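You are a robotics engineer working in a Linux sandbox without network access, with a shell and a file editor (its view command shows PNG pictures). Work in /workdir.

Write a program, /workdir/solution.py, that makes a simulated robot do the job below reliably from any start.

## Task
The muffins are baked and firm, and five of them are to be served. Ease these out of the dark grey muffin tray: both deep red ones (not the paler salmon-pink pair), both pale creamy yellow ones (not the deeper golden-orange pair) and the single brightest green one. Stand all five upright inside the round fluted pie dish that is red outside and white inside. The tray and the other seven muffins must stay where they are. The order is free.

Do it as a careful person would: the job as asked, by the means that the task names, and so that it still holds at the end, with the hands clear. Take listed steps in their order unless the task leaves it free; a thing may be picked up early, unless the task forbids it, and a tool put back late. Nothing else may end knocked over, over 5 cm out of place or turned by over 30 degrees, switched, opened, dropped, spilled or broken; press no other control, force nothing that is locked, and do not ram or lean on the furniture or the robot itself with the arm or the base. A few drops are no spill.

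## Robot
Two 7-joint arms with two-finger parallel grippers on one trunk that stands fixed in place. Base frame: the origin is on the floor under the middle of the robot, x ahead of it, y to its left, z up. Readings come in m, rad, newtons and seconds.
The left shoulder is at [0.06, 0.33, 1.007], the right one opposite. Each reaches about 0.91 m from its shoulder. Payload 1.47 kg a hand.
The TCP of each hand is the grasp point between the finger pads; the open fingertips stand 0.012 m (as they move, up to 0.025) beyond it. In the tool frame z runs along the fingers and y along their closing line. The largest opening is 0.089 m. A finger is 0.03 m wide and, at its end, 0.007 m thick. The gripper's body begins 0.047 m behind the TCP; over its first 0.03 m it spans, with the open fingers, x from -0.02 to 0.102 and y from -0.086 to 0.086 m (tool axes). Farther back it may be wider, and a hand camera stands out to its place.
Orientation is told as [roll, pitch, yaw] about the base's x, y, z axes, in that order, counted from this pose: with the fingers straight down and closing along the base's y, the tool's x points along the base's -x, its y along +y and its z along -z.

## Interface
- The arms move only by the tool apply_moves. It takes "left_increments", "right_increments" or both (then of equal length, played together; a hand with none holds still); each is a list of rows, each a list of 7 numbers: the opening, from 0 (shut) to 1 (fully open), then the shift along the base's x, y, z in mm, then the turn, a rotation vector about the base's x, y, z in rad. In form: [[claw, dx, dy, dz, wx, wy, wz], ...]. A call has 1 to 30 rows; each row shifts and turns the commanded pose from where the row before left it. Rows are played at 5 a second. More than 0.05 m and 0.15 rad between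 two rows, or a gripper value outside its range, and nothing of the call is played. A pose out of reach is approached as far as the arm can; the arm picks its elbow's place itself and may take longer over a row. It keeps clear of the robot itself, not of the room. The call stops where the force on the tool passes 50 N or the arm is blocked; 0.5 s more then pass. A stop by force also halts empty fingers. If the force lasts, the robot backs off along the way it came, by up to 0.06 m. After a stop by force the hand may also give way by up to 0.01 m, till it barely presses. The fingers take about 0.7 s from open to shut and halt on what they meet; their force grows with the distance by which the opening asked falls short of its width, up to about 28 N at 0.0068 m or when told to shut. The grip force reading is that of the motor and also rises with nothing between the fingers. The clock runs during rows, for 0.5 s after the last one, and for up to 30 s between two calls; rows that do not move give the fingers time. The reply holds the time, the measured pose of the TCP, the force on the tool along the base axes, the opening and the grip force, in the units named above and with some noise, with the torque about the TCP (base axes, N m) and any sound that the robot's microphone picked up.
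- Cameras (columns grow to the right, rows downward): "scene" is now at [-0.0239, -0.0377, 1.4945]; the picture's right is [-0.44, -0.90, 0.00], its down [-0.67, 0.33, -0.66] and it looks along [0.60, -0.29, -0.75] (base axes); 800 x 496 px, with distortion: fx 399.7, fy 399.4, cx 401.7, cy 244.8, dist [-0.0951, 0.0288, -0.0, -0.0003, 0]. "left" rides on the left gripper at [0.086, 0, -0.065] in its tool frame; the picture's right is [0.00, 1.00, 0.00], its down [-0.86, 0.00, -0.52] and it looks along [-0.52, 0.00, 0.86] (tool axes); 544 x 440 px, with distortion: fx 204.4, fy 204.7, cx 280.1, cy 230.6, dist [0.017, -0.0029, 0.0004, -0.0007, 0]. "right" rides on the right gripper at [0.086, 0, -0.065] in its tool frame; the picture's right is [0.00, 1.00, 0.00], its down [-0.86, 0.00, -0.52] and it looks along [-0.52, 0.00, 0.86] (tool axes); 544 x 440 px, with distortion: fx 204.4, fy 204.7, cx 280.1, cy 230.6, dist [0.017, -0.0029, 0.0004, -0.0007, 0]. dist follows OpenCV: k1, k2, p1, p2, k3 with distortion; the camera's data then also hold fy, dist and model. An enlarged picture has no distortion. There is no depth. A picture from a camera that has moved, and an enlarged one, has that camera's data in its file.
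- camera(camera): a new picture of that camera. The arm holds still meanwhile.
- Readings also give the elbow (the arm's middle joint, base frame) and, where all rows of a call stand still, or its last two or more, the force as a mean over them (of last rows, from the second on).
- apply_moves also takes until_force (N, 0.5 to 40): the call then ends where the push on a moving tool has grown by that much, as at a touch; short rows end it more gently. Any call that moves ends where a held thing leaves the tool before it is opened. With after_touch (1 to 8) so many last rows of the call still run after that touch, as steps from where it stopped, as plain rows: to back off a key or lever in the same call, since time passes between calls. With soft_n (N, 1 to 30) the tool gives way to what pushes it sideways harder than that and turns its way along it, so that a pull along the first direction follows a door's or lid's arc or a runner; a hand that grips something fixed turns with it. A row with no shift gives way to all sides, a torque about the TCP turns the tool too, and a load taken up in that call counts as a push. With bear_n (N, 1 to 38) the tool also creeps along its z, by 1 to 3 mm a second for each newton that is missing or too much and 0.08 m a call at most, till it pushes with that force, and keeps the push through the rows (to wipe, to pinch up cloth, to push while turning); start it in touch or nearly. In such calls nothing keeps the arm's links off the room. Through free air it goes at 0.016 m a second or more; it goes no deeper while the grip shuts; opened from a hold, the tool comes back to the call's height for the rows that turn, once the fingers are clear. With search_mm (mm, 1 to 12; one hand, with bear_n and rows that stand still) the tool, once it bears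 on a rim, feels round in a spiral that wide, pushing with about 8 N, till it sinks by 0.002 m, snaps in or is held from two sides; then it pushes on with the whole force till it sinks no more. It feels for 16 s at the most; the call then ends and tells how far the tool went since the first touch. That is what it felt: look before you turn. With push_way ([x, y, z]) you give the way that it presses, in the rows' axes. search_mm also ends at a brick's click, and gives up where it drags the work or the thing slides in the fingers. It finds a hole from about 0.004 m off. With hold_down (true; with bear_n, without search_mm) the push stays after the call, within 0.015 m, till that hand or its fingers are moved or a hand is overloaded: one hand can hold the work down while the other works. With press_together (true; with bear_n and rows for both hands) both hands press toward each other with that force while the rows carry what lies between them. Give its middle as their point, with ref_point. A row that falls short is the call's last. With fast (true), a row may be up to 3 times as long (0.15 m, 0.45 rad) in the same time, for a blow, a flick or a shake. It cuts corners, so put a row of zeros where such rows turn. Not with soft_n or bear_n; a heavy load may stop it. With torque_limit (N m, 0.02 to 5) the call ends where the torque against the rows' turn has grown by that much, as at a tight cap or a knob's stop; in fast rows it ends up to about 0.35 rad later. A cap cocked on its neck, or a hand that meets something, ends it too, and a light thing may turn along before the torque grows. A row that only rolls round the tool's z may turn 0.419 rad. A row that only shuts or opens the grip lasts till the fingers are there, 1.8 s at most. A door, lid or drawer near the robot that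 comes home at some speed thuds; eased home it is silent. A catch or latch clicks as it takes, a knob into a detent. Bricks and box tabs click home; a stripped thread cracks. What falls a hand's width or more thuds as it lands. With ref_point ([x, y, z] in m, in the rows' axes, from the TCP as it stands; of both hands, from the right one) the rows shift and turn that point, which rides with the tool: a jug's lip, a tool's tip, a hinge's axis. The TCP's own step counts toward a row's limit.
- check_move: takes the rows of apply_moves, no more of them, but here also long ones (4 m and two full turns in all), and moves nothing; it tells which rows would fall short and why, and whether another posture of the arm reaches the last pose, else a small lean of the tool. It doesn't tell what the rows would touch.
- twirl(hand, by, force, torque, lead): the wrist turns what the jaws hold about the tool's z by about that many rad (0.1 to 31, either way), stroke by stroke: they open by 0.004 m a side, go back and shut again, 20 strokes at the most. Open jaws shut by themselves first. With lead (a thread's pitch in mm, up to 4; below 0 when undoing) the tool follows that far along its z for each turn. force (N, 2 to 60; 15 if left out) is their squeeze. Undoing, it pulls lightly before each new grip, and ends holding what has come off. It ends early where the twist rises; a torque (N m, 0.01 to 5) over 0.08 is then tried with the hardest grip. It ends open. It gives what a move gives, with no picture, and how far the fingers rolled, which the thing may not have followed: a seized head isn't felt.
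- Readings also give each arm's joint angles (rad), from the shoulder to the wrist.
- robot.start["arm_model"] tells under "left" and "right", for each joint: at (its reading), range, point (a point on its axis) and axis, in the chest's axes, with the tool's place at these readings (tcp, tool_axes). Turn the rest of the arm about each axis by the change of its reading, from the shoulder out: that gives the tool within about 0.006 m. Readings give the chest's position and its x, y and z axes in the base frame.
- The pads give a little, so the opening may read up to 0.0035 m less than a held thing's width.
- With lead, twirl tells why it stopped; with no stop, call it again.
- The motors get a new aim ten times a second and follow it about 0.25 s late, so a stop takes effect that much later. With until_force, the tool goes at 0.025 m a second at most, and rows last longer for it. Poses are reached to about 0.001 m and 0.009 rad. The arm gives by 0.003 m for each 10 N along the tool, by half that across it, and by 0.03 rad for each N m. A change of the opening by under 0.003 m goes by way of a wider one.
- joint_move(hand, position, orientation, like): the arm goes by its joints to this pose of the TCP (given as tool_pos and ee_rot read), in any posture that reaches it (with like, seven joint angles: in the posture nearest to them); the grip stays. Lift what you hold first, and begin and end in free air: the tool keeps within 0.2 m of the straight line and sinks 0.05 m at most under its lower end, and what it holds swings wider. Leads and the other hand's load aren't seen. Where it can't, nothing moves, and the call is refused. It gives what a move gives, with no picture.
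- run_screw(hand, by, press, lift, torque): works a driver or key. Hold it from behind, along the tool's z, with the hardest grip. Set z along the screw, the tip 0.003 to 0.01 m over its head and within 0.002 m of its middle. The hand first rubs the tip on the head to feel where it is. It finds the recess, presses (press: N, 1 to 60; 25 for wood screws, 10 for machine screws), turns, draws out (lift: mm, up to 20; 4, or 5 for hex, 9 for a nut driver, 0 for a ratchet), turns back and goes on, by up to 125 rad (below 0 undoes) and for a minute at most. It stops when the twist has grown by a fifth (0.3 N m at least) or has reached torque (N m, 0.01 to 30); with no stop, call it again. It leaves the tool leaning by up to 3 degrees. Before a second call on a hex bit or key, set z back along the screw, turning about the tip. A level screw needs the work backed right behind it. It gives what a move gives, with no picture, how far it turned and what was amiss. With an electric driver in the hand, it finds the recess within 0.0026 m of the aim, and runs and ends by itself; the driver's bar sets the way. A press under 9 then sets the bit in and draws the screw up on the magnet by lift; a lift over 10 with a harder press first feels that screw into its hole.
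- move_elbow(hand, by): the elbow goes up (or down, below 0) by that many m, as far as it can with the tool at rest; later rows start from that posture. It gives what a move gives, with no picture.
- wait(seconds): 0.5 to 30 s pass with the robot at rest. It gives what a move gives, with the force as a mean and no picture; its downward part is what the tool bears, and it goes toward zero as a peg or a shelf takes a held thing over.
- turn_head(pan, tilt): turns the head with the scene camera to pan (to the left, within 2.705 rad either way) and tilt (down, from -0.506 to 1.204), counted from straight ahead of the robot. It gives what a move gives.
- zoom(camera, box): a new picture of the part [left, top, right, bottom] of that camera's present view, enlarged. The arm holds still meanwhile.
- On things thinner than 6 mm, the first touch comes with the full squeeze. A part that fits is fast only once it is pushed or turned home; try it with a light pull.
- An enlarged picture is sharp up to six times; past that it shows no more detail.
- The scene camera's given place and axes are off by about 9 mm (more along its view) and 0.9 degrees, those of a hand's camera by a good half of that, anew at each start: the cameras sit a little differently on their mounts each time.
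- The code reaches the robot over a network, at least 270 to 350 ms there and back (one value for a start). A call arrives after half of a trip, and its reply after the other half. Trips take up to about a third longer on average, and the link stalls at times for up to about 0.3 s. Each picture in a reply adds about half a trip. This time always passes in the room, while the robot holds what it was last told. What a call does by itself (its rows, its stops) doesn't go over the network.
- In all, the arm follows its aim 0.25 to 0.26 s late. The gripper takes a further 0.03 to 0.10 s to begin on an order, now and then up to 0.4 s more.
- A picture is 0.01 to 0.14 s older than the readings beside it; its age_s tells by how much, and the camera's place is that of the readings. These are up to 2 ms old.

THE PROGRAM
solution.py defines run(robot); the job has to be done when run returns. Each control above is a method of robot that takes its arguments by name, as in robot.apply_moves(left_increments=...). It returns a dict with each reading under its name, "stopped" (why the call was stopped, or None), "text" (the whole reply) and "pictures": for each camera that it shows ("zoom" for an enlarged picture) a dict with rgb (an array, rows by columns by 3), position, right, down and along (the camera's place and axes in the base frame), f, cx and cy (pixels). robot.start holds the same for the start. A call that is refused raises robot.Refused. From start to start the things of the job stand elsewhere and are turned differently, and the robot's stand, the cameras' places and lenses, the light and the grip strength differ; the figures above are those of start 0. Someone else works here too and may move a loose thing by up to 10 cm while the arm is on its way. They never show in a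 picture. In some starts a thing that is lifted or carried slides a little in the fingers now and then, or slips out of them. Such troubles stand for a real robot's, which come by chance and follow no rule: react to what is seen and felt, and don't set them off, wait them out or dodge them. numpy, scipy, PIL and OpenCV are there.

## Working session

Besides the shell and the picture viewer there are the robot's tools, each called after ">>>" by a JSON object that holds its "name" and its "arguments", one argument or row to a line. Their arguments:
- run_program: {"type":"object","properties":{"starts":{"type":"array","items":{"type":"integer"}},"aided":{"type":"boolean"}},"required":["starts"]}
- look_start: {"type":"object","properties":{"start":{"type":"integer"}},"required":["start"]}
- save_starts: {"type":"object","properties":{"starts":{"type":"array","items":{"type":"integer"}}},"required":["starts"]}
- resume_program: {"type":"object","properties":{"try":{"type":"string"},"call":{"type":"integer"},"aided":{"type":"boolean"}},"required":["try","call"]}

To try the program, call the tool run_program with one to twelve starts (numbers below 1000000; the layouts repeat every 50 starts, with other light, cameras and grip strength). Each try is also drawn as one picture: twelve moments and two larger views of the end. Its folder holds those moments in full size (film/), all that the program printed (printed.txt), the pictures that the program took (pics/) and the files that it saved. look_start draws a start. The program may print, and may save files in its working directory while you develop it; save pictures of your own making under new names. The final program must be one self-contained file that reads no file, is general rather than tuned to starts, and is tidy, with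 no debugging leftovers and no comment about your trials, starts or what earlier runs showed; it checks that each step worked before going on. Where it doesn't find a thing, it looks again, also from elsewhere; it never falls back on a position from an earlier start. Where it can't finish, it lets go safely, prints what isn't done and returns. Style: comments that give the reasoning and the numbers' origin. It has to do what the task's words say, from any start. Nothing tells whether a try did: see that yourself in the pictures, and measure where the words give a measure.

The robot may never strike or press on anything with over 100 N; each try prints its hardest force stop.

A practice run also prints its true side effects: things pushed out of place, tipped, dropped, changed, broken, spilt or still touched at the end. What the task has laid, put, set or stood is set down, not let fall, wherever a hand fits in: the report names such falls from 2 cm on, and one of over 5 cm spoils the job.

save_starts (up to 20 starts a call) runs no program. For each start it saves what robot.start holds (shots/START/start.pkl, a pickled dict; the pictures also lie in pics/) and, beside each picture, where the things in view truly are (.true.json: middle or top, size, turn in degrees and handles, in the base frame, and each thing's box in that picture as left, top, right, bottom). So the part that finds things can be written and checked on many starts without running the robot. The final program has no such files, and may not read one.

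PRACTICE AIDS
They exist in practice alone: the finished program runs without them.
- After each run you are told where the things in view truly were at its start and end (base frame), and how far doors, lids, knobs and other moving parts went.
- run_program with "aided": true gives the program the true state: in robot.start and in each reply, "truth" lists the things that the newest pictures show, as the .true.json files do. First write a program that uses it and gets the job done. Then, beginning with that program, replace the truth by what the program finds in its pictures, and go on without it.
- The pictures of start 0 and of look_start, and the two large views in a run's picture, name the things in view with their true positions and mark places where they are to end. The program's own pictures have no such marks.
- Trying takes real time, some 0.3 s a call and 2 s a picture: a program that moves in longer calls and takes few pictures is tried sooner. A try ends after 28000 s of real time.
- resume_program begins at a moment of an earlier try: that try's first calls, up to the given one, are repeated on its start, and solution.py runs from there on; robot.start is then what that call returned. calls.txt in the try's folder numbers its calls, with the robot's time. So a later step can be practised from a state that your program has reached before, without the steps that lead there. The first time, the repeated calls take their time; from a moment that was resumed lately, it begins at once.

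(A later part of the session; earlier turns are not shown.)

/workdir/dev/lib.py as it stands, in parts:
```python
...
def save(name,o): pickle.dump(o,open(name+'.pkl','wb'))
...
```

>>> {"name": "run_program", "arguments": {
  "starts": [40,41,42,43,44,45,46,47,48,49],
  "aided": false
}}

```text
start 40: the program ran to its end; ended at 212 s after 92 calls; force stops 0; side effects: none; picture: runs/026_start40/film.png
truly, at the start (base frame, m): bright green muffin middle [0.569, -0.322, 0.989]; pie dish top [0.535, -0.685, 0.947], turned 86.0 degrees; yellow muffin middle [0.569, -0.238, 0.989]; yellow muffin middle [0.569, -0.155, 0.989]; red muffin middle [0.486, -0.238, 0.989]; red muffin middle [0.486, -0.154, 0.988]; pink muffin middle [0.486, -0.322, 0.989]; muffin tin middle [0.569, -0.28, 0.982], turned -90.0 degrees
truly, at the end (base frame, m): bright green muffin middle [0.589, -0.714, 0.965]; pie dish top [0.535, -0.685, 0.947], turned 86.0 degrees; yellow muffin middle [0.579, -0.64, 0.965]; yellow muffin middle [0.505, -0.627, 0.966]; red muffin middle [0.519, -0.745, 0.965]; red muffin middle [0.471, -0.691, 0.965]; pie dish middle [0.535, -0.685, 0.962], turned 86.0 degrees; pink muffin middle [0.486, -0.404, 0.987]; pale green muffin middle [0.569, -0.404, 0.988]; orange muffin middle [0.653, -0.404, 0.989]; pink muffin middle [0.485, -0.321, 0.989]; cooling rack middle [0.82, -0.6, 0.949], turned -90.0 degrees; orange muffin middle [0.652, -0.32, 0.989]; oven glove middle [0.569, -0.278, 0.954], turned 0.0 degrees; muffin tin middle [0.567, -0.278, 0.982], turned -89.0 degrees; side plate middle [0.8, -0.925, 0.95], turned -90.0 degrees
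truly, parts that move: top drawer slides from 0 (shut) to 615 (open) mm: 0 at the start, 0 to 0 on the way, 0 at the end; cooker front right knob turns from 0 (shut) to 160 (open) degrees: 0 at the start, 0 to 0 on the way, 0 at the end; cooker back right knob turns from 0 (shut) to 160 (open) degrees: 0 at the start, 0 to 0 on the way, 0 at the end
Done: all five muffins stand in the dish.

start 41: the program ran to its end; ended at 204 s after 92 calls; force stops 0; side effects: none; picture: runs/026_start41/film.png
truly, at the start (base frame, m): bright green muffin middle [0.519, -0.322, 0.989]; pie dish top [0.479, -0.605, 0.947], turned -172.0 degrees; yellow muffin middle [0.519, -0.238, 0.989]; yellow muffin middle [0.519, -0.155, 0.989]; red muffin middle [0.436, -0.238, 0.989]; red muffin middle [0.436, -0.154, 0.988]; cooker oven dial middle [0.477, 0.2, 0.825], turned to 0.0 degrees (shut 0.0, open 260.0); pink muffin middle [0.436, -0.322, 0.989]; muffin tin middle [0.519, -0.28, 0.982], turned -90.0 degrees; cooker back left knob middle [0.477, 0.335, 0.825], turned to 0.0 degrees (shut 0.0, open 160.0); cooker back right knob middle [0.477, 0.065, 0.825], turned to 0.0 degrees (shut 0.0, open 160.0); olive green muffin middle [0.603, -0.155, 0.989]; oven glove middle [0.519, -0.279, 0.954], turned 0.0 degrees; olive green muffin middle [0.603, -0.238, 0.989]; small burner cap middle [0.643, 0.343, 0.901], turned -90.0 degrees; large burner cap middle [0.64, 0.057, 0.901], turned -90.0 degrees
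truly, at the end (base frame, m): bright green muffin middle [0.538, -0.602, 0.965]; pie dish top [0.479, -0.605, 0.947], turned -172.0 degrees; yellow muffin middle [0.494, -0.544, 0.965]; yellow muffin middle [0.425, -0.569, 0.965]; red muffin middle [0.499, -0.664, 0.965]; red muffin middle [0.426, -0.641, 0.965]; pie dish middle [0.479, -0.605, 0.962], turned -172.0 degrees; pink muffin middle [0.435, -0.405, 0.987]; pale green muffin middle [0.519, -0.404, 0.988]; orange muffin middle [0.603, -0.404, 0.989]; pink muffin middle [0.435, -0.322, 0.989]; orange muffin middle [0.602, -0.32, 0.989]; muffin tin middle [0.517, -0.279, 0.982], turned -89.0 degrees; oven glove middle [0.519, -0.279, 0.954], turned 0.0 degrees; cooker oven dial middle [0.477, 0.2, 0.825], turned to 0.0 degrees (shut 0.0, open 260.0); cooling rack middle [0.77, -0.6, 0.949], turned -90.0 degrees
truly, parts that move: cooker oven dial turns from 0 (shut) to 260 (open) degrees: 0 at the start, 0 to 0 on the way, 0 at the end; cooker back left knob turns from 0 (shut) to 160 (open) degrees: 0 at the start, 0 to 0 on the way, 0 at the end; cooker back right knob turns from 0 (shut) to 160 (open) degrees: 0 at the start, 0 to 0 on the way, 0 at the end; top drawer slides from 0 (shut) to 615 (open) mm: 0 at the start, 0 to 0 on the way, 0 at the end; cooker front right knob turns from 0 (shut) to 160 (open) degrees: 0 at the start, 0 to 0 on the way, 0 at the end
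Done: all five muffins stand in the dish.

start 42: the program ran to its end; ended at 220 s after 92 calls; force stops 0; side effects: none; picture: runs/026_start42/film.png
truly, at the start (base frame, m): bright green muffin middle [0.569, -0.272, 0.989]; pie dish top [0.542, -0.713, 0.947], turned -4.0 degrees; yellow muffin middle [0.569, -0.188, 0.989]; yellow muffin middle [0.569, -0.105, 0.989]; red muffin middle [0.486, -0.188, 0.989]; red muffin middle [0.486, -0.104, 0.988]; pink muffin middle [0.486, -0.272, 0.989]; muffin tin middle [0.569, -0.23, 0.982], turned -90.0 degrees; cooker oven dial middle [0.527, 0.25, 0.825], turned to 0.0 degrees (shut 0.0, open 260.0); pink muffin middle [0.485, -0.354, 0.987]; cooker back right knob middle [0.527, 0.115, 0.825], turned to 0.0 degrees (shut 0.0, open 160.0); oven glove middle [0.569, -0.228, 0.954], turned 0.0 degrees; olive green muffin middle [0.653, -0.104, 0.989]; cooker front right knob middle [0.527, 0.025, 0.825], turned to 0.0 degrees (shut 0.0, open 160.0); cooker back left knob middle [0.527, 0.385, 0.825], turned to 0.0 degrees (shut 0.0, open 160.0); olive green muffin middle [0.653, -0.188, 0.989]
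truly, at the end (base frame, m): bright green muffin middle [0.591, -0.75, 0.965]; pie dish top [0.542, -0.713, 0.947], turned -4.0 degrees; yellow muffin middle [0.594, -0.678, 0.965]; yellow muffin middle [0.525, -0.65, 0.965]; red muffin middle [0.519, -0.772, 0.965]; red muffin middle [0.479, -0.709, 0.965]; pie dish middle [0.542, -0.713, 0.962], turned -4.0 degrees; pink muffin middle [0.484, -0.354, 0.987]; pale green muffin middle [0.568, -0.355, 0.988]; orange muffin middle [0.652, -0.356, 0.989]; cooling rack middle [0.82, -0.55, 0.949], turned -90.0 degrees; side plate middle [0.8, -0.875, 0.95], turned -90.0 degrees; cooker oven dial middle [0.527, 0.25, 0.825], turned to 0.0 degrees (shut 0.0, open 260.0); wooden coaster middle [0.53, -1.05, 0.944], turned -90.0 degrees; cooker back right knob middle [0.527, 0.115, 0.825], turned to 0.0 degrees (shut 0.0, open 160.0); pink muffin middle [0.484, -0.272, 0.989]
truly, parts that move: cooker oven dial turns from 0 (shut) to 260 (open) degrees: 0 at the start, 0 to 0 on the way, 0 at the end; cooker back right knob turns from 0 (shut) to 160 (open) degrees: 0 at the start, 0 to 0 on the way, 0 at the end; cooker front right knob turns from 0 (shut) to 160 (open) degrees: 0 at the start, 0 to 0 on the way, 0 at the end; cooker back left knob turns from 0 (shut) to 160 (open) degrees: 0 at the start, 0 to 0 on the way, 0 at the end; top drawer slides from 0 (shut) to 615 (open) mm: 0 at the start, 0 to 0 on the way, 0 at the end; kitchen scale tare button slides from 0 (shut) to 2 (open) mm: -0 at the start, -0 to -0 on the way, -0 at the end
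Done: all five muffins stand in the dish.

start 43: the program ran to its end; ended at 213 s after 92 calls; force stops 0; side effects: none; picture: runs/026_start43/film.png
truly, at the start (base frame, m): bright green muffin middle [0.519, -0.322, 0.989]; pie dish top [0.492, -0.593, 0.947], turned 89.0 degrees; yellow muffin middle [0.519, -0.238, 0.989]; yellow muffin middle [0.519, -0.155, 0.989]; red muffin middle [0.436, -0.238, 0.989]; red muffin middle [0.436, -0.154, 0.988]; cooker oven dial middle [0.477, 0.2, 0.825], turned to 0.0 degrees (shut 0.0, open 260.0); pink muffin middle [0.436, -0.322, 0.989]; cooker back right knob middle [0.477, 0.065, 0.825], turned to 0.0 degrees (shut 0.0, open 160.0); muffin tin middle [0.519, -0.28, 0.982], turned -90.0 degrees; cooker back left knob middle [0.477, 0.335, 0.825], turned to 0.0 degrees (shut 0.0, open 160.0); large burner cap middle [0.64, 0.057, 0.901], turned -90.0 degrees; olive green muffin middle [0.603, -0.155, 0.989]; cooker front right knob middle [0.477, -0.025, 0.825], turned to 0.0 degrees (shut 0.0, open 160.0); large burner crown middle [0.64, 0.057, 0.892], turned -90.0 degrees; oven glove middle [0.519, -0.279, 0.954], turned 0.0 degrees
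truly, at the end (base frame, m): bright green muffin middle [0.554, -0.591, 0.965]; pie dish top [0.492, -0.593, 0.947], turned 89.0 degrees; yellow muffin middle [0.508, -0.533, 0.965]; yellow muffin middle [0.439, -0.557, 0.966]; red muffin middle [0.513, -0.653, 0.965]; red muffin middle [0.442, -0.631, 0.965]; pie dish middle [0.492, -0.593, 0.962], turned 89.0 degrees; pink muffin middle [0.434, -0.404, 0.987]; pale green muffin middle [0.518, -0.404, 0.988]; orange muffin middle [0.602, -0.404, 0.989]; pink muffin middle [0.435, -0.322, 0.989]; orange muffin middle [0.602, -0.321, 0.989]; muffin tin middle [0.519, -0.28, 0.982], turned -90.0 degrees; oven glove middle [0.519, -0.279, 0.954], turned 0.0 degrees; cooker oven dial middle [0.477, 0.2, 0.825], turned to 0.0 degrees (shut 0.0, open 260.0); cooling rack middle [0.77, -0.6, 0.949], turned -90.0 degrees
truly, parts that move: cooker oven dial turns from 0 (shut) to 260 (open) degrees: 0 at the start, 0 to 0 on the way, 0 at the end; cooker back right knob turns from 0 (shut) to 160 (open) degrees: 0 at the start, 0 to 0 on the way, 0 at the end; cooker back left knob turns from 0 (shut) to 160 (open) degrees: 0 at the start, 0 to 0 on the way, 0 at the end; cooker front right knob turns from 0 (shut) to 160 (open) degrees: 0 at the start, 0 to 0 on the way, 0 at the end; top drawer slides from 0 (shut) to 615 (open) mm: 0 at the start, 0 to 0 on the way, 0 at the end
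Done: all five muffins stand in the dish.

start 44: the program ran to its end; ended at 208 s after 92 calls; force stops 0; side effects: none; picture: runs/026_start44/film.png
truly, at the start (base frame, m): bright green muffin middle [0.519, -0.272, 0.989]; pie dish top [0.479, -0.57, 0.947], turned 6.0 degrees; yellow muffin middle [0.519, -0.188, 0.989]; yellow muffin middle [0.519, -0.105, 0.989]; red muffin middle [0.436, -0.188, 0.989]; red muffin middle [0.436, -0.104, 0.988]; pink muffin middle [0.436, -0.272, 0.989]; muffin tin middle [0.519, -0.23, 0.982], turned -90.0 degrees; cooker oven dial middle [0.477, 0.25, 0.825], turned to 0.0 degrees (shut 0.0, open 260.0); olive green muffin middle [0.603, -0.105, 0.989]; cooker back right knob middle [0.477, 0.115, 0.825], turned to 0.0 degrees (shut 0.0, open 160.0); oven glove middle [0.519, -0.229, 0.954], turned 0.0 degrees; olive green muffin middle [0.603, -0.188, 0.989]; pink muffin middle [0.435, -0.354, 0.987]; cooker back left knob middle [0.477, 0.385, 0.825], turned to 0.0 degrees (shut 0.0, open 160.0); cooker front right knob middle [0.477, 0.025, 0.825], turned to 0.0 degrees (shut 0.0, open 160.0)
truly, at the end (base frame, m): bright green muffin middle [0.537, -0.557, 0.965]; pie dish top [0.479, -0.57, 0.947], turned 6.0 degrees; yellow muffin middle [0.484, -0.508, 0.965]; yellow muffin middle [0.418, -0.542, 0.966]; red muffin middle [0.508, -0.625, 0.965]; red muffin middle [0.431, -0.615, 0.965]; pie dish middle [0.479, -0.57, 0.962], turned 6.0 degrees; pink muffin middle [0.436, -0.354, 0.987]; pale green muffin middle [0.52, -0.354, 0.988]; orange muffin middle [0.603, -0.353, 0.989]; pink muffin middle [0.435, -0.272, 0.989]; orange muffin middle [0.602, -0.27, 0.989]; cooling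 rack middle [0.77, -0.55, 0.949], turned -90.0 degrees; oven glove middle [0.519, -0.228, 0.954], turned 0.0 degrees; muffin tin middle [0.517, -0.228, 0.982], turned -89.0 degrees; cooker oven dial middle [0.477, 0.25, 0.825], turned to 0.0 degrees (shut 0.0, open 260.0)
truly, parts that move: cooker oven dial turns from 0 (shut) to 260 (open) degrees: 0 at the start, 0 to 0 on the way, 0 at the end; cooker back right knob turns from 0 (shut) to 160 (open) degrees: 0 at the start, 0 to 0 on the way, 0 at the end; cooker back left knob turns from 0 (shut) to 160 (open) degrees: 0 at the start, 0 to 0 on the way, 0 at the end; cooker front right knob turns from 0 (shut) to 160 (open) degrees: 0 at the start, 0 to 0 on the way, 0 at the end; top drawer slides from 0 (shut) to 615 (open) mm: 0 at the start, 0 to 0 on the way, 0 at the end
Done: all five muffins stand in the dish.

start 45: the program ran to its end; ended at 211 s after 92 calls; force stops 0; side effects: none; picture: runs/026_start45/film.png
truly, at the start (base frame, m): bright green muffin middle [0.519, -0.322, 0.989]; pie dish top [0.49, -0.713, 0.947], turned 175.0 degrees; yellow muffin middle [0.519, -0.238, 0.989]; yellow muffin middle [0.519, -0.155, 0.989]; red muffin middle [0.436, -0.238, 0.989]; red muffin middle [0.436, -0.154, 0.988]; pink muffin middle [0.436, -0.322, 0.989]; muffin tin middle [0.519, -0.28, 0.982], turned -90.0 degrees; olive green muffin middle [0.603, -0.155, 0.989]; olive green muffin middle [0.603, -0.238, 0.989]; oven glove middle [0.519, -0.279, 0.954], turned 0.0 degrees; pink muffin middle [0.435, -0.404, 0.987]; orange muffin middle [0.603, -0.322, 0.989]; pale green muffin middle [0.519, -0.405, 0.988]; cooker front right knob middle [0.477, -0.025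, 0.825], turned to 0.0 degrees (shut 0.0, open 160.0); cooker oven dial middle [0.477, 0.2, 0.825], turned to 0.0 degrees (shut 0.0, open 260.0)
truly, at the end (base frame, m): bright green muffin middle [0.542, -0.739, 0.965]; pie dish top [0.49, -0.713, 0.947], turned 175.0 degrees; yellow muffin middle [0.534, -0.669, 0.965]; yellow muffin middle [0.458, -0.653, 0.965]; red muffin middle [0.479, -0.771, 0.965]; red muffin middle [0.427, -0.715, 0.965]; pie dish middle [0.49, -0.713, 0.962], turned 175.0 degrees; pink muffin middle [0.435, -0.404, 0.987]; pale green muffin middle [0.519, -0.404, 0.988]; orange muffin middle [0.603, -0.404, 0.989]; cooling rack middle [0.77, -0.6, 0.949], turned -90.0 degrees; pink muffin middle [0.435, -0.322, 0.989]; orange muffin middle [0.602, -0.32, 0.989]; side plate middle [0.75, -0.925, 0.95], turned -90.0 degrees; cooker oven dial middle [0.477, 0.2, 0.825], turned to 0.0 degrees (shut 0.0, open 260.0); oven glove middle [0.519, -0.279, 0.954], turned 0.0 degrees
truly, parts that move: cooker front right knob turns from 0 (shut) to 160 (open) degrees: 0 at the start, 0 to 0 on the way, 0 at the end; cooker oven dial turns from 0 (shut) to 260 (open) degrees: 0 at the start, 0 to 0 on the way, 0 at the end; top drawer slides from 0 (shut) to 615 (open) mm: 0 at the start, 0 to 0 on the way, 0 at the end; cooker back left knob turns from 0 (shut) to 160 (open) degrees: 0 at the start, 0 to 0 on the way, 0 at the end; cooker back right knob turns from 0 (shut) to 160 (open) degrees: 0 at the start, 0 to 0 on the way, 0 at the end
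Done: all five muffins stand in the dish.

start 46: the program ran to its end; ended at 205 s after 92 calls; force stops 0; side effects: none; picture: runs/026_start46/film.png
truly, at the start (base frame, m): bright green muffin middle [0.569, -0.322, 0.989]; pie dish top [0.527, -0.633, 0.947], turned 84.0 degrees; yellow muffin middle [0.569, -0.238, 0.989]; yellow muffin middle [0.569, -0.155, 0.989]; red muffin middle [0.486, -0.238, 0.989]; red muffin middle [0.486, -0.154, 0.988]; pink muffin middle [0.486, -0.322, 0.989]; muffin tin middle [0.569, -0.28, 0.982], turned -90.0 degrees; olive green muffin middle [0.653, -0.155, 0.989]; oven glove middle [0.569, -0.279, 0.954], turned 0.0 degrees; pink muffin middle [0.485, -0.404, 0.987]; olive green muffin middle [0.653, -0.238, 0.989]; pale green muffin middle [0.569, -0.405, 0.988]; orange muffin middle [0.653, -0.322, 0.989]; cooker front right knob middle [0.527, -0.025, 0.825], turned to 0.0 degrees (shut 0.0, open 160.0)
truly, at the end (base frame, m): bright green muffin middle [0.587, -0.647, 0.965]; pie dish top [0.527, -0.633, 0.947], turned 84.0 degrees; yellow muffin middle [0.557, -0.577, 0.965]; yellow muffin middle [0.485, -0.582, 0.966]; red muffin middle [0.532, -0.694, 0.965]; red muffin middle [0.467, -0.652, 0.965]; pie dish middle [0.527, -0.633, 0.962], turned 84.0 degrees; pink muffin middle [0.484, -0.404, 0.987]; pale green muffin middle [0.568, -0.405, 0.988]; orange muffin middle [0.652, -0.406, 0.989]; pink muffin middle [0.486, -0.321, 0.989]; orange muffin middle [0.653, -0.322, 0.989]; muffin tin middle [0.569, -0.279, 0.982], turned -90.0 degrees; oven glove middle [0.569, -0.279, 0.954], turned 0.0 degrees; cooling rack middle [0.82, -0.6, 0.949], turned -90.0 degrees; olive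 green muffin middle [0.653, -0.238, 0.989]
truly, parts that move: cooker front right knob turns from 0 (shut) to 160 (open) degrees: 0 at the start, 0 to 0 on the way, 0 at the end; top drawer slides from 0 (shut) to 615 (open) mm: 0 at the start, 0 to 0 on the way, 0 at the end; cooker back right knob turns from 0 (shut) to 160 (open) degrees: 0 at the start, 0 to 0 on the way, 0 at the end
Done: all five muffins stand in the dish.

start 47: the program ran to its end; ended at 204 s after 92 calls; force stops 0; side effects: none; picture: runs/026_start47/film.png
truly, at the start (base frame, m): bright green muffin middle [0.519, -0.272, 0.989]; pie dish top [0.478, -0.619, 0.947], turned 92.0 degrees; yellow muffin middle [0.519, -0.188, 0.989]; yellow muffin middle [0.519, -0.105, 0.989]; red muffin middle [0.436, -0.188, 0.989]; red muffin middle [0.436, -0.104, 0.988]; pink muffin middle [0.436, -0.272, 0.989]; muffin tin middle [0.519, -0.23, 0.982], turned -90.0 degrees; olive green muffin middle [0.603, -0.105, 0.989]; oven glove middle [0.519, -0.229, 0.954], turned 0.0 degrees; olive green muffin middle [0.603, -0.188, 0.989]; pink muffin middle [0.435, -0.354, 0.987]; orange muffin middle [0.603, -0.272, 0.989]; pale green muffin middle [0.519, -0.355, 0.988]; orange muffin middle [0.603, -0.355, 0.989]; cooker oven dial middle [0.477, 0.25, 0.825], turned to 0.0 degrees (shut 0.0, open 260.0)
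truly, at the end (base frame, m): bright green muffin middle [0.54, -0.623, 0.965]; pie dish top [0.478, -0.619, 0.947], turned 92.0 degrees; yellow muffin middle [0.498, -0.562, 0.965]; yellow muffin middle [0.426, -0.58, 0.965]; red muffin middle [0.494, -0.681, 0.965]; red muffin middle [0.423, -0.654, 0.965]; pie dish middle [0.478, -0.619, 0.962], turned 92.0 degrees; pink muffin middle [0.435, -0.355, 0.987]; pale green muffin middle [0.519, -0.355, 0.988]; orange muffin middle [0.602, -0.356, 0.988]; pink muffin middle [0.436, -0.273, 0.989]; cooling rack middle [0.77, -0.55, 0.949], turned -90.0 degrees; orange muffin middle [0.603, -0.272, 0.989]; cooker oven dial middle [0.477, 0.25, 0.825], turned to 0.0 degrees (shut 0.0, open 260.0); oven glove middle [0.519, -0.229, 0.954], turned 0.0 degrees; muffin tin middle [0.518, -0.23, 0.983], turned -90.0 degrees
truly, parts that move: cooker oven dial turns from 0 (shut) to 260 (open) degrees: 0 at the start, 0 to 0 on the way, 0 at the end; top drawer slides from 0 (shut) to 615 (open) mm: 0 at the start, 0 to 0 on the way, 0 at the end; cooker front right knob turns from 0 (shut) to 160 (open) degrees: 0 at the start, 0 to 0 on the way, 0 at the end; cooker back right knob turns from 0 (shut) to 160 (open) degrees: 0 at the start, 0 to 0 on the way, 0 at the end
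Done: all five muffins stand in the dish.

start 48: the program ran to its end; ended at 204 s after 92 calls; force stops 0; side effects: none; picture: runs/026_start48/film.png
truly, at the start (base frame, m): bright green muffin middle [0.519, -0.272, 0.989]; pie dish top [0.476, -0.59, 0.947], turned 172.0 degrees; yellow muffin middle [0.519, -0.188, 0.989]; yellow muffin middle [0.519, -0.105, 0.989]; red muffin middle [0.436, -0.188, 0.989]; red muffin middle [0.436, -0.104, 0.988]; pink muffin middle [0.436, -0.272, 0.989]; muffin tin middle [0.519, -0.23, 0.982], turned -90.0 degrees; cooker oven dial middle [0.477, 0.25, 0.825], turned to 0.0 degrees (shut 0.0, open 260.0); cooker back right knob middle [0.477, 0.115, 0.825], turned to 0.0 degrees (shut 0.0, open 160.0); olive green muffin middle [0.603, -0.104, 0.989]; oven glove middle [0.519, -0.228, 0.954], turned 0.0 degrees; pink muffin middle [0.435, -0.354, 0.987]; olive green muffin middle [0.603, -0.188, 0.989]; cooker front right knob middle [0.477, 0.025, 0.825], turned to 0.0 degrees (shut 0.0, open 160.0); large burner cap middle [0.64, 0.107, 0.901], turned -90.0 degrees
truly, at the end (base frame, m): bright green muffin middle [0.537, -0.582, 0.965]; pie dish top [0.476, -0.59, 0.947], turned 172.0 degrees; yellow muffin middle [0.486, -0.525, 0.965]; yellow muffin middle [0.417, -0.559, 0.965]; red muffin middle [0.502, -0.647, 0.965]; red muffin middle [0.429, -0.631, 0.965]; pie dish middle [0.476, -0.59, 0.962], turned 172.0 degrees; pink muffin middle [0.435, -0.354, 0.987]; pale green muffin middle [0.519, -0.355, 0.988]; orange muffin middle [0.603, -0.355, 0.989]; pink muffin middle [0.435, -0.272, 0.989]; cooker oven dial middle [0.477, 0.25, 0.825], turned to 0.0 degrees (shut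 0.0, open 260.0); cooker back right knob middle [0.477, 0.115, 0.825], turned to 0.0 degrees (shut 0.0, open 160.0); cooling rack middle [0.77, -0.55, 0.949], turned -90.0 degrees; orange muffin middle [0.603, -0.271, 0.989]; oven glove middle [0.519, -0.228, 0.954], turned 0.0 degrees
truly, parts that move: cooker oven dial turns from 0 (shut) to 260 (open) degrees: 0 at the start, 0 to 0 on the way, 0 at the end; cooker back right knob turns from 0 (shut) to 160 (open) degrees: 0 at the start, 0 to 0 on the way, 0 at the end; cooker front right knob turns from 0 (shut) to 160 (open) degrees: 0 at the start, 0 to 0 on the way, 0 at the end; top drawer slides from 0 (shut) to 615 (open) mm: 0 at the start, 0 to 0 on the way, 0 at the end
Done: all five muffins stand in the dish.

start 49: the program ran to its end; ended at 212 s after 92 calls; force stops 0; side effects: none; picture: runs/026_start49/film.png
truly, at the start (base frame, m): bright green muffin middle [0.519, -0.372, 0.989]; pie dish top [0.463, -0.707, 0.947], turned -90.0 degrees; yellow muffin middle [0.519, -0.288, 0.989]; yellow muffin middle [0.519, -0.205, 0.989]; red muffin middle [0.436, -0.288, 0.989]; red muffin middle [0.436, -0.204, 0.988]; pink muffin middle [0.436, -0.372, 0.989]; olive green muffin middle [0.603, -0.205, 0.989]; muffin tin middle [0.519, -0.33, 0.982], turned -90.0 degrees; olive green muffin middle [0.603, -0.288, 0.989]; oven glove middle [0.519, -0.329, 0.954], turned 0.0 degrees; pink muffin middle [0.435, -0.454, 0.987]; orange muffin middle [0.603, -0.372, 0.989]; cooker front right knob middle [0.477, -0.075, 0.825], turned to 0.0 degrees (shut 0.0, open 160.0); pale green muffin middle [0.519, -0.455, 0.988]; cooker back right knob middle [0.477, 0.015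, 0.825], turned to 0.0 degrees (shut 0.0, open 160.0)
truly, at the end (base frame, m): bright green muffin middle [0.519, -0.733, 0.965]; pie dish top [0.463, -0.707, 0.947], turned -90.0 degrees; yellow muffin middle [0.504, -0.659, 0.965]; yellow muffin middle [0.432, -0.656, 0.965]; red muffin middle [0.457, -0.769, 0.965]; red muffin middle [0.401, -0.725, 0.965]; pie dish middle [0.463, -0.707, 0.962], turned -90.0 degrees; pink muffin middle [0.435, -0.454, 0.987]; pale green muffin middle [0.52, -0.455, 0.988]; orange muffin middle [0.605, -0.456, 0.988]; pink muffin middle [0.436, -0.372, 0.989]; orange muffin middle [0.603, -0.372, 0.989]; cooling rack middle [0.77, -0.65, 0.949], turned -90.0 degrees; muffin tin middle [0.52, -0.331, 0.983], turned -90.0 degrees; oven glove middle [0.519, -0.329, 0.954], turned 0.0 degrees
truly, parts that move: cooker front right knob turns from 0 (shut) to 160 (open) degrees: 0 at the start, 0 to 0 on the way, 0 at the end; cooker back right knob turns from 0 (shut) to 160 (open) degrees: 0 at the start, 0 to 0 on the way, 0 at the end; top drawer slides from 0 (shut) to 615 (open) mm: 0 at the start, 0 to 0 on the way, 0 at the end
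Done: all five muffins stand in the dish.
```

```bash
cd /workdir && ls runs/026_start40/film | head -20; python - <<'E'
import glob
from PIL import Image, ImageDraw
runs=sorted(glob.glob('runs/026_*'))+sorted(glob.glob('runs/025_*'))
M=Image.new('RGB',(6*300,4*300))
for n,r in enumerate(runs):
    f=sorted(glob.glob(r+'/pics/*_right.png'))[-1]
    im=Image.open(f).convert('RGB').crop((180,120,380,320)).resize((300,300),Image.LANCZOS)
    ImageDraw.Draw(im).text((4,4),r[9:],fill='cyan'); M.paste(im,((n%6)*300,(n//6)*300))
M.save('dev/final_dishes.png')
M=Image.new('RGB',(3*640,4*400))
for n,r in enumerate(runs[:10]):
    im=Image.open(r+'/film.png').convert('RGB').crop((960,400,1280,600)).resize((640,400),Image.LANCZOS)
    ImageDraw.Draw(im).text((60,4),r[9:],fill='red'); M.paste(im,((n%3)*640,(n//3)*400))
M.save('dev/final_scenes.png')
E
cmp solution.py runs/026_start40/solution.py && echo same; grep -n -i "truth\|open(\|pickle\|debug\|trial\|start [0-9]" solution.py; grep -n "print(" solution.py
```

```text
00_0s.png
01_11s.png
02_34s.png
03_48s.png
04_62s.png
05_81s.png
06_100s.png
07_118s.png
08_133s.png
09_153s.png
10_188s.png
11_212s.png
same
930:        print("Stopped:", reason)
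933:        print(f"Not done: {count} {kind} muffin(s) not seen upright in the dish.")
935:        print("Done: all five muffins stand in the dish.")
```

View /workdir/dev/final_dishes.png

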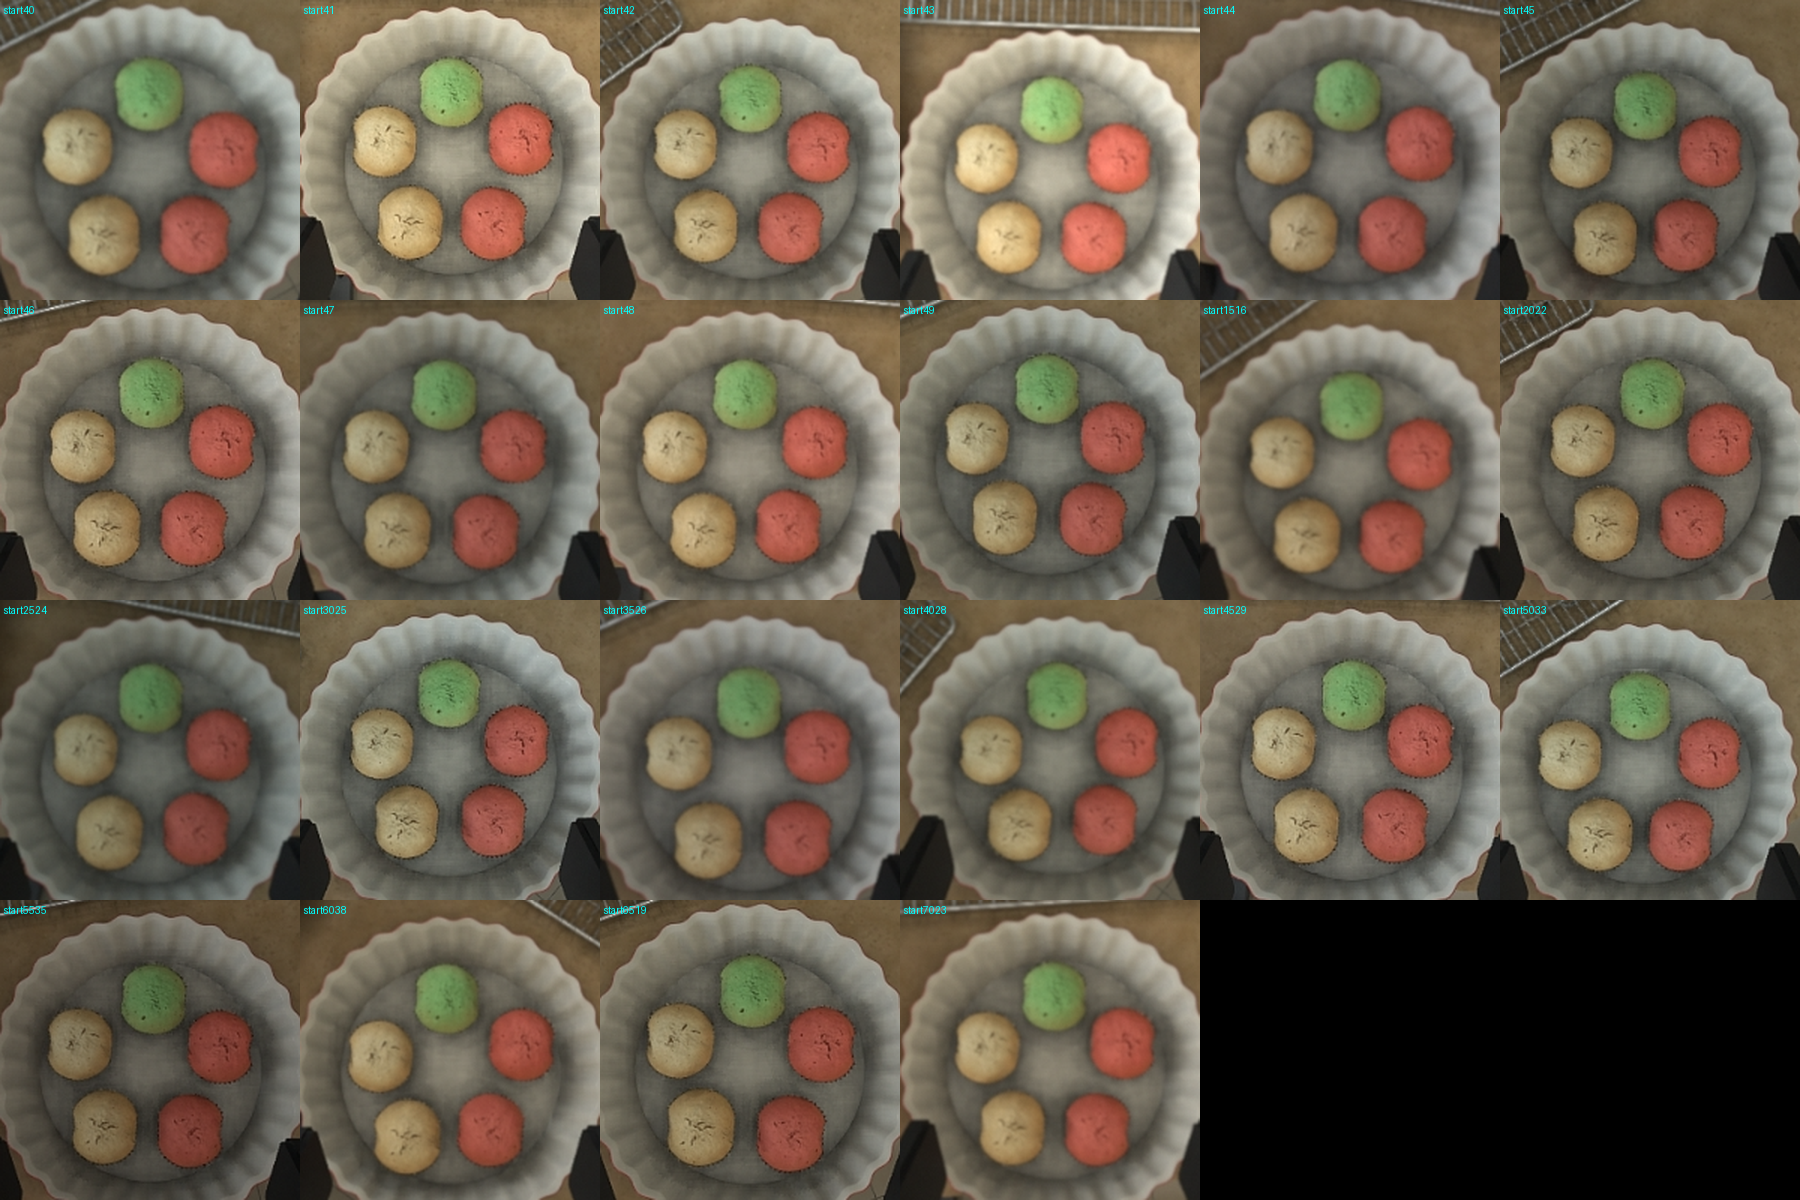

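View /workdir/dev/final_scenes.png

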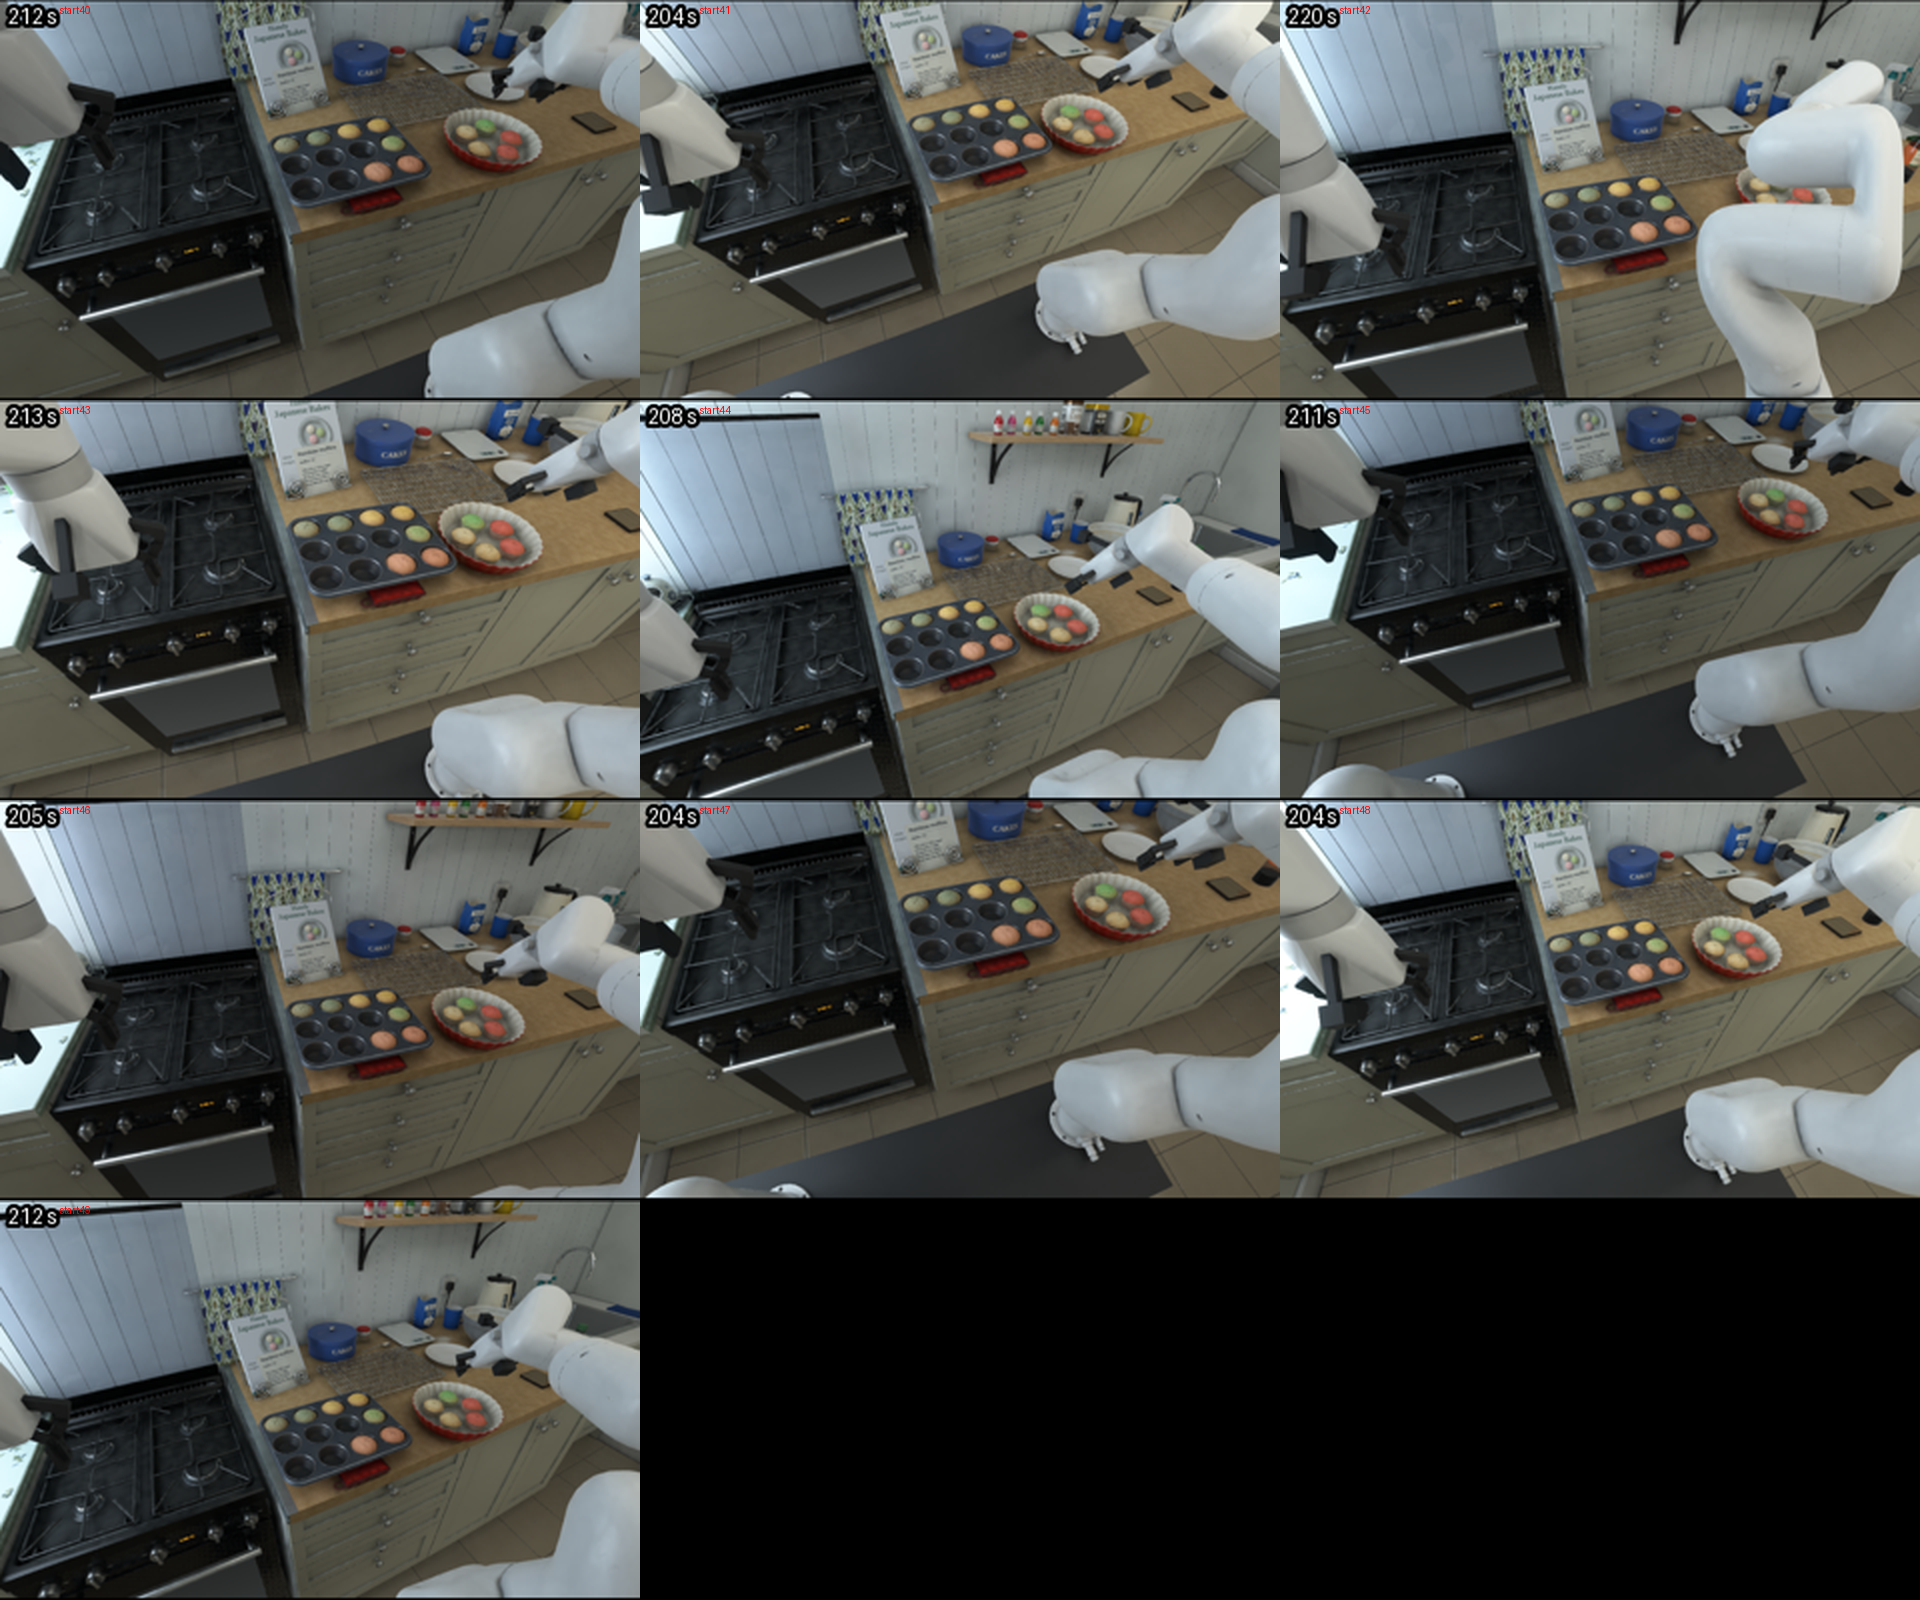

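```bash
cd /workdir && cat runs/017_start732/out.txt | cut -c1-160 | tail -30; tail -3 runs/017_start732/printed.txt; tail -4 runs/017_start732/calls.txt; cp solution.py dev/final_solution.py
```

```text
dish (0.48-0.673j) 0.9882 []
   stand [0.0032 0.0304 0.7083 0.7083]
   touch 0.0077
dish (0.48-0.673j) 0.9882 [('g', 0.03, 0.792)]
   stand [0.0037 0.0305 0.6875 0.7083]
   touch 0.0044
dish (0.48-0.673j) 0.9881 [('g', 0.03, 0.792)]
   stand [0.0038 0.0306 0.6667 0.6875]
   touch 0.0412
dish (0.48-0.673j) 0.9884 [('r', 0.036, 0.75), ('g', 0.03, 0.812)]
   stand [0.0023 0.0307 0.6875 0.7083]
   touch 0.0056
dish (0.48-0.673j) 0.9881 [('r', 0.036, 0.771), ('g', 0.03, 0.792), ('y', 0.03, 0.833)]
   stand [0.0008 0.0304 0.6875 0.7083]
   touch 0.0068
dish (0.48-0.673j) 0.9884 [('r', 0.036, 0.75), ('g', 0.03, 0.833), ('r', 0.03, 0.771), ('y', 0.03, 0.792)]
missing {'yellow': 1}
8-0.673j) 0.9884 [('r', 0.036, 0.75), ('g', 0.03, 0.833), ('r', 0.03, 0.771), ('y', 0.03, 0.792)]
missing {'yellow': 1}

84 189.9 s apply_moves
85 192.4 s apply_moves
86 194.6 s apply_moves
87 194.9 s camera
```

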